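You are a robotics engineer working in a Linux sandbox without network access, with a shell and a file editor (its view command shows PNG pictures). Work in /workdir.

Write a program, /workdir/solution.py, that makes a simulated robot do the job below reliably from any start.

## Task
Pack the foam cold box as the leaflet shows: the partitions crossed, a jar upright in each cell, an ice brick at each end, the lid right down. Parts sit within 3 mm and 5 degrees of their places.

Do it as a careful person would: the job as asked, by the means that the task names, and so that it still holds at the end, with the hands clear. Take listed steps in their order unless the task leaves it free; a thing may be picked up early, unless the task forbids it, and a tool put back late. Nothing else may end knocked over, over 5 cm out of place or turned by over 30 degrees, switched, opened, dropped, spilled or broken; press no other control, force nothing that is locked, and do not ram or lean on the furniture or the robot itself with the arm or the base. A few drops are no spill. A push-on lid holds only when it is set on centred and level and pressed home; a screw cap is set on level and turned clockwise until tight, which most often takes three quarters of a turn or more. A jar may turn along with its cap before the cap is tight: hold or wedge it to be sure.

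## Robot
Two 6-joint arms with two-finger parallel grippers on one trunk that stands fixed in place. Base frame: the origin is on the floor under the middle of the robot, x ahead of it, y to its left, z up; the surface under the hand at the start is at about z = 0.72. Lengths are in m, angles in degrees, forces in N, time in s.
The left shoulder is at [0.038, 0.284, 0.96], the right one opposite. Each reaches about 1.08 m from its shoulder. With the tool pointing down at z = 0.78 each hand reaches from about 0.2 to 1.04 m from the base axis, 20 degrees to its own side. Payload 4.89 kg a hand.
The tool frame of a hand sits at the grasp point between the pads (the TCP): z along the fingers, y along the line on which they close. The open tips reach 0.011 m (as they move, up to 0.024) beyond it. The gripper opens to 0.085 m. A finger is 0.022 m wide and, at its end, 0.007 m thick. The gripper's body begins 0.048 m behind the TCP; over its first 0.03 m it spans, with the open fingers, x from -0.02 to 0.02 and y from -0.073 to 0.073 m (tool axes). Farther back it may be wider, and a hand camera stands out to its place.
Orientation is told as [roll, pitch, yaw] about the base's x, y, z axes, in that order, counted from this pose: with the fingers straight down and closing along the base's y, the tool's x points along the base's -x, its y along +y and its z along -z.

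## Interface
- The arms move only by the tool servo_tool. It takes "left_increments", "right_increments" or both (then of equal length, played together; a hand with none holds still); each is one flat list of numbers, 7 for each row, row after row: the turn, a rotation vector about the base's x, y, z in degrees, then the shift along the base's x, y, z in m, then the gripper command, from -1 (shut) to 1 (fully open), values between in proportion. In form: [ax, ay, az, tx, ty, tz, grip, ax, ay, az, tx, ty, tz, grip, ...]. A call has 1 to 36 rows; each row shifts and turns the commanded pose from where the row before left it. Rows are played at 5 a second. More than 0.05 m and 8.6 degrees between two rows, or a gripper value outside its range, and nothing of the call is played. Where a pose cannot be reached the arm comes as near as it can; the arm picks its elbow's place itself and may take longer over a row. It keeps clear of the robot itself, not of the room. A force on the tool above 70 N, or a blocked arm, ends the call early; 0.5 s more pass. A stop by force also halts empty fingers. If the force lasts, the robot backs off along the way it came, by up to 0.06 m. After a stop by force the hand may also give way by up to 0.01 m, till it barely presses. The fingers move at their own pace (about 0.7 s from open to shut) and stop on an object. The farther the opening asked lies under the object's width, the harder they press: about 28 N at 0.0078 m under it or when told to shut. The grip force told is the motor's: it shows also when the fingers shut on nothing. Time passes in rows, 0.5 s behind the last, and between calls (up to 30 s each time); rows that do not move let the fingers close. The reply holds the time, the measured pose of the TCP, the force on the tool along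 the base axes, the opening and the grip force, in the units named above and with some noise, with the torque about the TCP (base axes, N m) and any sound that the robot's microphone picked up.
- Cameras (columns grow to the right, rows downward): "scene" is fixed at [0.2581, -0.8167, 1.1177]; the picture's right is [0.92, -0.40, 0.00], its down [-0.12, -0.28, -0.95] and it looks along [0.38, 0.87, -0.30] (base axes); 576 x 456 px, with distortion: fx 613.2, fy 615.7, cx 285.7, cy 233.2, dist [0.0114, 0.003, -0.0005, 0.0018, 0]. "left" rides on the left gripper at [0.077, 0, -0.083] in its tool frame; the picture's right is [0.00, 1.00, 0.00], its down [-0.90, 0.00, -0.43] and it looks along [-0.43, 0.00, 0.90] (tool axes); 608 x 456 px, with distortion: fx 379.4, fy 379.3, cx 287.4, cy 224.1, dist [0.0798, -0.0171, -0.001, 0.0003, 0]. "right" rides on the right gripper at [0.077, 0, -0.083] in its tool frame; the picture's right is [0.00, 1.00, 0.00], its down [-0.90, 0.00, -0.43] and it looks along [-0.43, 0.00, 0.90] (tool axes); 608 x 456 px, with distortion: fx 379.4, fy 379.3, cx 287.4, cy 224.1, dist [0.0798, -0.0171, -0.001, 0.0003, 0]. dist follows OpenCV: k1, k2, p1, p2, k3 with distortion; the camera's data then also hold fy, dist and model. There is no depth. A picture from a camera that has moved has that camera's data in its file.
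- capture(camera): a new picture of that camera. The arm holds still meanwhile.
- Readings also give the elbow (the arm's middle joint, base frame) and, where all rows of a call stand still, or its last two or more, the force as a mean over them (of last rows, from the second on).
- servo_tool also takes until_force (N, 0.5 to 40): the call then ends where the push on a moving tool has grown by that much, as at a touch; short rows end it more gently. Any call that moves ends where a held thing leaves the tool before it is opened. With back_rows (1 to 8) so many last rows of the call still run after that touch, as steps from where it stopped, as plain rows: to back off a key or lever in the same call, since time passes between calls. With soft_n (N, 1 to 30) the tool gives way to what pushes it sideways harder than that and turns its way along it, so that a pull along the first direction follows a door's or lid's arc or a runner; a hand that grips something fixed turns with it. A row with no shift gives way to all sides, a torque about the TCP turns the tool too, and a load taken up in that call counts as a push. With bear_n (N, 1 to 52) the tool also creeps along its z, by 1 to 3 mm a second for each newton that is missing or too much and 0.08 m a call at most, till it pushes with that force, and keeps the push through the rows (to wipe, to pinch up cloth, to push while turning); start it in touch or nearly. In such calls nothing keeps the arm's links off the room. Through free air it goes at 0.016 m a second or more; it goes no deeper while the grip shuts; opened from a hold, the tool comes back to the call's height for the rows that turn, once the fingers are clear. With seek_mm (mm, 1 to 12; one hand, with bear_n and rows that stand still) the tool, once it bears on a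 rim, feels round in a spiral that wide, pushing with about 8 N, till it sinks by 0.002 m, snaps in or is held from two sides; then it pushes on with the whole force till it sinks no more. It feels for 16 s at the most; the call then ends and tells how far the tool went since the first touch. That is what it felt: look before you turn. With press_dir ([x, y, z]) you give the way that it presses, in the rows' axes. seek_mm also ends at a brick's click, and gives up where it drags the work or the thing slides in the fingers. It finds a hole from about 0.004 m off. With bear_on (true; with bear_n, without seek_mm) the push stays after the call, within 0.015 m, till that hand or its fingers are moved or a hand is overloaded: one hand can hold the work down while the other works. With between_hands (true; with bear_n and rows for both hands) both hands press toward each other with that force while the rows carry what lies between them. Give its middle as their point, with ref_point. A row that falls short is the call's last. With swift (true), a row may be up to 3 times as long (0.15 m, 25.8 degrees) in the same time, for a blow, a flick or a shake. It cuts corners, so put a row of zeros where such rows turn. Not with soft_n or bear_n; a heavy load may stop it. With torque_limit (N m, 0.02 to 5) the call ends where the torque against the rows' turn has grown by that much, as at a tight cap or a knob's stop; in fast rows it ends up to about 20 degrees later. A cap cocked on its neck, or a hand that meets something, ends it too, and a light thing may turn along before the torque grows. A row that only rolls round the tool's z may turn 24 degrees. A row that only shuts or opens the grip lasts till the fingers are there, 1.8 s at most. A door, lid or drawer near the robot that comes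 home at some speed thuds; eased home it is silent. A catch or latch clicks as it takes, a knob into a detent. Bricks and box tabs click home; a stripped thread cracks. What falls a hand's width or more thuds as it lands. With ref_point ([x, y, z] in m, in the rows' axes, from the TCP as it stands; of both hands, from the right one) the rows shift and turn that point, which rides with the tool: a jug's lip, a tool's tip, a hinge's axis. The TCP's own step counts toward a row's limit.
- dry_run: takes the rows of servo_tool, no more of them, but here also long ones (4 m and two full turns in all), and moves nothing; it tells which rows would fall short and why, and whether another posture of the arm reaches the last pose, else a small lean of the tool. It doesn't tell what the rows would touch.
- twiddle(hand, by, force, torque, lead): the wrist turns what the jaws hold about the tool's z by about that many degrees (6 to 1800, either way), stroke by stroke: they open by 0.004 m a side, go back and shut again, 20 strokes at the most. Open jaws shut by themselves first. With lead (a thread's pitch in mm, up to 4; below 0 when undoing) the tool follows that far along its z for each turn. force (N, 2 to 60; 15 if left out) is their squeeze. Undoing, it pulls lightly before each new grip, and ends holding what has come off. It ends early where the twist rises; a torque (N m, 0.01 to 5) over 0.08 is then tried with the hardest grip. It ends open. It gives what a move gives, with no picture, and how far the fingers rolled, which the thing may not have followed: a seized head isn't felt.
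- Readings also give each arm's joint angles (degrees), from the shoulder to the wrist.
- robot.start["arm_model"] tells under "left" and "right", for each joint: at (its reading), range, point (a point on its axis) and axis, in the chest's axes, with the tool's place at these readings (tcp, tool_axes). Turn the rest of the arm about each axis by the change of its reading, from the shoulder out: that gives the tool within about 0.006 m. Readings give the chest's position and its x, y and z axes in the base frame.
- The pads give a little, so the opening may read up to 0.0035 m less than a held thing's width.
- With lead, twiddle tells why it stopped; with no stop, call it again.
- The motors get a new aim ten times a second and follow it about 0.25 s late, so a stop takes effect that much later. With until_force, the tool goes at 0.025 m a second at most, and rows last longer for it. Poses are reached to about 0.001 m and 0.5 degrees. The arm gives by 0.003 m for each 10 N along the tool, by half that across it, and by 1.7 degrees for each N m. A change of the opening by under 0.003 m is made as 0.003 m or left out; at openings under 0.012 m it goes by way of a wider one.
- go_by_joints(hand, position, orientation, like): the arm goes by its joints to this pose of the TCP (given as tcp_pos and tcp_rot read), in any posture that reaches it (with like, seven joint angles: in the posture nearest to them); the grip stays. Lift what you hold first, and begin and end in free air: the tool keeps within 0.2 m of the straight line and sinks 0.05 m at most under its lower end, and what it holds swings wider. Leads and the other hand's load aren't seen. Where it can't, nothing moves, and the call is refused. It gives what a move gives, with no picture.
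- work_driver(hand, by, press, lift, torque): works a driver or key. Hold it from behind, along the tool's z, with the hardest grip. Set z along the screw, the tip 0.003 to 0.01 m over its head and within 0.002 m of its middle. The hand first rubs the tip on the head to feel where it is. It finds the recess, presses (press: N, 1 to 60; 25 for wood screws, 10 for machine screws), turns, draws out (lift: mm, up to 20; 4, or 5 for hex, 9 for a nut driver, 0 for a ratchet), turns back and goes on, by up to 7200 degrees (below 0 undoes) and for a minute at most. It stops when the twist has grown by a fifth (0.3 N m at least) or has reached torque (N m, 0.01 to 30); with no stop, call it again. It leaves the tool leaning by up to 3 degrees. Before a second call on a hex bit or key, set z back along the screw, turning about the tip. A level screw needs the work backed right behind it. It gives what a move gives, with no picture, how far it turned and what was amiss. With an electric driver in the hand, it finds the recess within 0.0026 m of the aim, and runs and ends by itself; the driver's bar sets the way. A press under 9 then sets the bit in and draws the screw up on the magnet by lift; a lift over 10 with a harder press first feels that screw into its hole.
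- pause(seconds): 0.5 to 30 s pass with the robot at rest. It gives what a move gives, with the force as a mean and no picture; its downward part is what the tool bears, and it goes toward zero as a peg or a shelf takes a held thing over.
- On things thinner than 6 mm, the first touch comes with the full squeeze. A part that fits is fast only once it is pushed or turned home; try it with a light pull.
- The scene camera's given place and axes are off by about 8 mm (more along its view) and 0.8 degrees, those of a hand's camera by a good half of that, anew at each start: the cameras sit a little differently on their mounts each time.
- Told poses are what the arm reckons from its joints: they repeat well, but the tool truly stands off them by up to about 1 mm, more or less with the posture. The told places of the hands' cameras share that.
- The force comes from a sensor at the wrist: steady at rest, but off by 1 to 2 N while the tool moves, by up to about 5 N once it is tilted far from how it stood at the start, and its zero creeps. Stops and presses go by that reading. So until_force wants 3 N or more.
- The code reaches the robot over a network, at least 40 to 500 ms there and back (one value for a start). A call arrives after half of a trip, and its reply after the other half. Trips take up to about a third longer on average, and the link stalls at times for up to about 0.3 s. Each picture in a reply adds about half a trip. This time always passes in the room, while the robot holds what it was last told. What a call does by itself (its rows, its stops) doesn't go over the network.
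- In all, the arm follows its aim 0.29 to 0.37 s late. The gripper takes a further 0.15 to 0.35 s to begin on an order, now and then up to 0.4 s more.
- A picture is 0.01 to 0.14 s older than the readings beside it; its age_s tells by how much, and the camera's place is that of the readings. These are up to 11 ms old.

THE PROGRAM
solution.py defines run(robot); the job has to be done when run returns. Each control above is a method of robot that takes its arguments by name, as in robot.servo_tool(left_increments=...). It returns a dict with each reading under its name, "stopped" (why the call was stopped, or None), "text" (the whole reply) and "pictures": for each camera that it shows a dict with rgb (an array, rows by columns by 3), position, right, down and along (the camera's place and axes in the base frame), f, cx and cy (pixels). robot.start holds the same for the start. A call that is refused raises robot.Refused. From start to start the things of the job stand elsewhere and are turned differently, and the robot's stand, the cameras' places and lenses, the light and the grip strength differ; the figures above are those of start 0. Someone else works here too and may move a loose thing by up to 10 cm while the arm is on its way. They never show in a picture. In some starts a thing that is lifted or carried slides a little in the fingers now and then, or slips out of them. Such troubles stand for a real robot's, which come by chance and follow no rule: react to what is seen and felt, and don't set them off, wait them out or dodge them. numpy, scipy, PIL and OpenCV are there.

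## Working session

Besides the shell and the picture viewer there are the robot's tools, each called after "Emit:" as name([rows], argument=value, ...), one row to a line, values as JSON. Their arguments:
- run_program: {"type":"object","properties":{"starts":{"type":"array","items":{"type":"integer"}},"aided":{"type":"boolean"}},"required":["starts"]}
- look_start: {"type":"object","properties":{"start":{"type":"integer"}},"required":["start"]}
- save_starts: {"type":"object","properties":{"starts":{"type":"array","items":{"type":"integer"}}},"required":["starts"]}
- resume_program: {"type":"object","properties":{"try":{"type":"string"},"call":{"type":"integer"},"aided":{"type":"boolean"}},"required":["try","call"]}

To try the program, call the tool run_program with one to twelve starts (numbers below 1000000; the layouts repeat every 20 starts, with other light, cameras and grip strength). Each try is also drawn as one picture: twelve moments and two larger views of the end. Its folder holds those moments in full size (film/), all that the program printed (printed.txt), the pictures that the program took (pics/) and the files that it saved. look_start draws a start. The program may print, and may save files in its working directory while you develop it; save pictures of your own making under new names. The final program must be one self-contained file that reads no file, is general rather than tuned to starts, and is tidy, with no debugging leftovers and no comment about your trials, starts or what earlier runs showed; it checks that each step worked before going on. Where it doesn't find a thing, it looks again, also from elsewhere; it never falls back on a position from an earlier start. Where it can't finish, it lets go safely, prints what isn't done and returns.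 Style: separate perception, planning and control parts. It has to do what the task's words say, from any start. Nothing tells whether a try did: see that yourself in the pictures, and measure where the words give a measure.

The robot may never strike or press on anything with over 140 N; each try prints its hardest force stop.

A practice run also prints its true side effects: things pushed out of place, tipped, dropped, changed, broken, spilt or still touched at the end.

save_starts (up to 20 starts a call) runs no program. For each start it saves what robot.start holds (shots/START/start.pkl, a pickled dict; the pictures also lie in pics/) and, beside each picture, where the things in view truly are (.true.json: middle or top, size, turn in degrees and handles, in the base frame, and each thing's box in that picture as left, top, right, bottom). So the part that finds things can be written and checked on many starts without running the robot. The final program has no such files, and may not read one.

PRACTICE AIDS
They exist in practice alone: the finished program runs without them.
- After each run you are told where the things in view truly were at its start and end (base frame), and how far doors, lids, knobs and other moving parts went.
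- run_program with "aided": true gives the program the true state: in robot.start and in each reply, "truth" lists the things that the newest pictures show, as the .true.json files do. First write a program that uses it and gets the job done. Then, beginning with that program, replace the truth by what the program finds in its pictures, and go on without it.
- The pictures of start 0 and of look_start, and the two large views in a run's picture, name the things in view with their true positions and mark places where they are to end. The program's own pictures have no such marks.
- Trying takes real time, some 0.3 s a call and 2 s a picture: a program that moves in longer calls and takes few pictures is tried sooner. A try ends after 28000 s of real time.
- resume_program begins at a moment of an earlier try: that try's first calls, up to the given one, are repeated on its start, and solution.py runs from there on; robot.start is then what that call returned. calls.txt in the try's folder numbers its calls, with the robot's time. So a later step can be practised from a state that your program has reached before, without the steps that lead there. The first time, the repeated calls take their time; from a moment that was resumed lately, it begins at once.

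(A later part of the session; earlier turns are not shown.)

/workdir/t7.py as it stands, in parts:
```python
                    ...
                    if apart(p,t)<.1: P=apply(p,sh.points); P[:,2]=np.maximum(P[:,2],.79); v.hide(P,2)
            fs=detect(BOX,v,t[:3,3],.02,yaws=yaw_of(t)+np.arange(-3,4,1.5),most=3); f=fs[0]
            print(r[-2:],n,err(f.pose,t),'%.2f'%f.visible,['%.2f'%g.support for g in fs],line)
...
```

View /workdir/tmp/a.png

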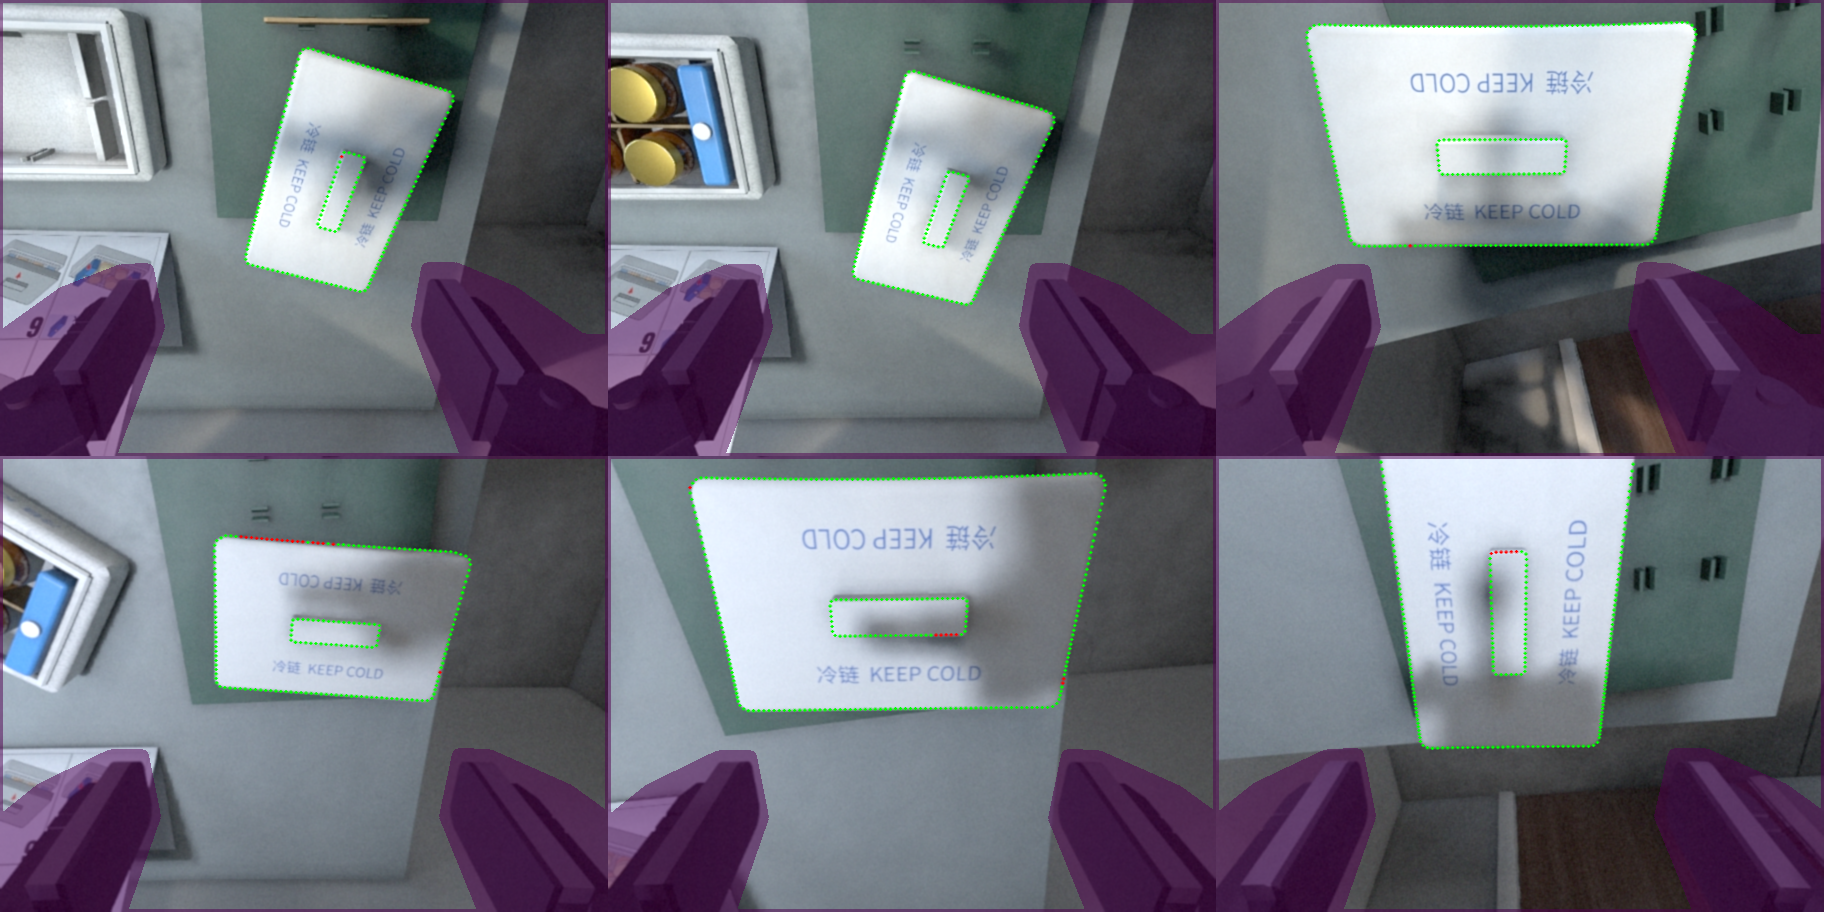

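```bash
cd /workdir && sed -i 's/fs=detect(BOX,v,t\[:3,3\],.02,yaws=yaw_of(t)+np.arange(-3,4,1.5),most=3); f=fs\[0\]/f=refine(BOX,t,v,(.002,.002,.0005,.1,.1,1),(5,3,2.5,2.5)); fs=[f]+[refine(BOX,t@upright(*d),v,(.002,.002,.0005,.1,.1,1),(5,3,2.5,2.5)) for d in ((.007,0),(0,.007),(.02,.02))]/' t7.py && python3 t7.py
```

```text
23 card_over [ 0.8  0.4  0.2 -0.2  0.1] 0.75 ['0.85', '0.47', '0.55', '0.17']  held [-0.5 -0.1 -4.  -0.   0.4] 0.35 0.82
23 card_in [ 0.1  0.6  0.1 -0.   0.1] 0.27 ['0.80', '0.59', '0.40', '0.22']  held [ 0.2 -0.2  2.6 -0.   0.3] 0.30 0.86
23 card_done [ 0.6  0.3 -0.1 -0.2  0. ] 0.75 ['0.84', '0.64', '0.51', '0.16'] 
23 card_over [ 0.6  0.4  0.3 -0.2  0. ] 0.39 ['0.96', '0.74', '0.61', '0.13']  held [ 0.1 -0.3  0.3 -0.4  0.1] 0.27 0.77
23 card_in [ 0.2 -0.1  0.5 -0.1  0. ] 0.20 ['0.79', '0.40', '0.66', '0.21']  held [-0.  -0.1  1.4  0.1  0.2] 0.23 0.97
23 card_done [ 0.7  0.2  0.  -0.1  0. ] 0.75 ['0.84', '0.63', '0.51', '0.18'] 
23 jar_over [-0.1 -0.1 -0.1 -0.   0. ] 0.41 ['0.77', '0.40', '0.53', '0.09']  held [-0.8 -0.4 -0.3 -0.   0.3] 0.64 0.93
23 jar_in [-0.1  0.3 -0.2 -0.   0. ] 0.16 ['0.63', '0.36', '0.58', '0.19']  held [ 0.1 -0.2  0.2  0.   0.5] 0.63 0.93
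23 jar_over [ 0.1 -0.4  0.1  0.1  0.1] 0.41 ['0.73', '0.36', '0.52', '0.18']  held [ 0.4 -0.7 -0.1 -0.   1. ] 0.63 1.00
23 jar_in [-0.2  0.5  0.3  0.2  0. ] 0.14 ['0.66', '0.28', '0.63', '0.14']  held [-0.6 -0.3  0.3  0.   0.4] 0.64 0.95
23 jar_over [ 0.2 -0.   0.   0.1  0. ] 0.69 ['0.77', '0.50', '0.56', '0.17']  held [-0.3 -0.6 -0.2  0.   0. ] 0.66 0.95
23 jar_in [-0.3 -0.4  0.4  0.2  0.1] 0.35 ['0.73', '0.62', '0.42', '0.22']  held [-0.7 -0.5  0.2 -0.   0.1] 0.63 0.85
23 jar_over [0.2 0.6 0.  0.2 0. ] 0.69 ['0.78', '0.50', '0.58', '0.24']  held [0.5 0.1 0.  0.  0.8] 0.63 0.95
23 jar_in [-0.2 -0.3  0.2  0.1  0.1] 0.32 ['0.76', '0.64', '0.39', '0.22']  held [ 0.5 -0.4 -0.   0.   0.9] 0.64 0.93
23 jars_done [-0.   0.1 -0.2  0.1  0. ] 0.86 ['0.84', '0.56', '0.51', '0.16'] 
23 brick_over [-0.2  0.1 -0.   0.2  0. ] 0.25 ['0.90', '0.75', '0.31', '0.25']  held [ 1.1  0.4 -0.2  0.1  0.6] 0.68 0.78
23 brick_in [-0.5  0.   0.1  0.2  0. ] 0.15 ['0.71', '0.62', '0.41', '0.20']  held [ 1.5 -0.2 -0.5 -0.   0.5] 0.62 0.79
23 brick_over [0.  0.3 0.  0.1 0. ] 0.29 ['0.82', '0.58', '0.30', '0.15']  held [-1.2 -0.3  0.2 -0.5  0.6] 0.67 0.77
23 brick_in [0.  0.1 0.  0.1 0. ] 0.14 ['0.67', '0.58', '0.45', '0.15']  held [-4.1 -1.1  2.7  0.3  1.3] 0.63 0.75
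23 packed [ 0.2  0.1 -0.1  0.1  0. ] 0.82 ['0.85', '0.61', '0.54', '0.17'] 
23 packed [ 0.9  0.3 -0.1 -0.1  0. ] 0.88 ['0.87', '0.69', '0.55', '0.16'] 
23 packed2 [ 0.5  0.1  0.1 -0.2  0. ] 0.66 ['0.88', '0.84', '0.52', '0.13'] 
25 card_over [-0.2 -0.5  0.1 -0.6  0.1] 0.79 ['0.87', '0.49', '0.48', '0.12']  held [ 0.4 -0.7 -2.4  0.1  0.6] 0.37 0.96
25 card_in [-0.9 -0.1 -0.  -0.4  0. ] 0.25 ['0.56', '0.19', '0.39', '0.16']  held [ 0.2 -0.3  0.3 -0.2  0.1] 0.28 0.96
25 card_done [-0.5 -1.1  0.3 -0.5  0. ] 0.75 ['0.82', '0.61', '0.54', '0.15'] 
25 card_over [-0.1 -0.7  0.2 -0.5  0. ] 0.43 ['0.96', '0.74', '0.58', '0.11']  held [ 0.1 -0.9 -0.8 -0.3  0.3] 0.28 0.60
25 card_in [ 0.2 -0.1  0.1 -0.4  0. ] 0.16 ['0.92', '0.19', '0.76', '0.10']  held [-0.  -0.4  0.9 -0.2  0.1] 0.19 0.83
25 card_done [-0.5 -0.8  0.2 -0.4  0. ] 0.74 ['0.82', '0.59', '0.55', '0.17'] 
25 jar_over [-0.1 -0.3 -0.2 -0.2  0. ] 0.40 ['0.80', '0.38', '0.57', '0.23']  held [-0.2 -0.7 -0.2  0.   0.1] 0.64 1.00
25 jar_in [-0.2  0.5  0.3  0.   0.1] 0.16 ['0.74', '0.29', '0.66', '0.29']  held [ 0.3 -0.  -0.1 -0.   0. ] 0.62 1.00
25 jar_over [-0.5 -0.4  0.1 -0.2  0. ] 0.42 ['0.78', '0.39', '0.55', '0.20']  held [ 0.8 -0.8  0.3 -0.   1.7] 0.63 1.00
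25 jar_in [-0.4  0.4  0.2 -0.1  0. ] 0.15 ['0.75', '0.28', '0.73', '0.19']  held [ 0.7 -0.2 -0.4  0.   1.1] 0.63 0.95
25 jar_over [-0.3 -0.2 -0.2 -0.2  0.1] 0.67 ['0.77', '0.48', '0.60', '0.23']  held [-0.8  0.  -0.6 -0.   1.2] 0.64 1.00
25 jar_in [-0.3 -1.   0.6 -0.3  0.2] 0.34 ['0.65', '0.59', '0.41', '0.31']  held [-0.  -0.1 -0.2  0.   0.1] 0.66 0.72
25 jar_over [-0.6 -0.3  0.1 -0.2  0.1] 0.82 ['0.87', '0.56', '0.55', '0.23'] 
25 jar_in [-1.1 -0.9  0.8 -0.3  0.2] 0.33 ['0.73', '0.65', '0.50', '0.29'] 
25 jars_done [-0.4 -0.1 -0.1  0.4  0. ] 0.86 ['0.86', '0.58', '0.52', '0.18'] 
25 brick_over [-0.3 -0.1 -0.4  0.4  0. ] 0.28 ['0.80', '0.74', '0.36', '0.36']  held [0.1 0.4 0.4 0.4 0.5] 0.69 0.72
25 brick_in [-0.7  0.7  0.2  0.8  0. ] 0.13 ['0.47', '0.45', '0.39', '0.27']  held [ 1.7  0.3 -0.7  0.4  0.9] 0.63 0.93
25 brick_over [-0.1 -0.1 -0.   0.4  0. ] 0.30 ['0.89', '0.69', '0.22', '0.27']  held [ 0.5 -0.1  0.  -0.4  0.1] 0.70 0.81
25 brick_in [ 0.1 -0.1  0.2  0.4  0. ] 0.15 ['0.55', '0.45', '0.44', '0.14']  held [0.4 0.1 0.3 0.5 0.6] 0.65 0.84
25 packed [-0.1 -0.  -0.2  0.4  0. ] 0.87 ['0.84', '0.66', '0.48', '0.18'] 
25 packed [-0.4 -0.5 -0.   0.2  0. ] 0.76 ['0.88', '0.61', '0.49', '0.14'] 
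25 packed2 [-0.6 -0.2  0.1  0.2  0. ] 0.64 ['0.90', '0.88', '0.52', '0.22'] 
```

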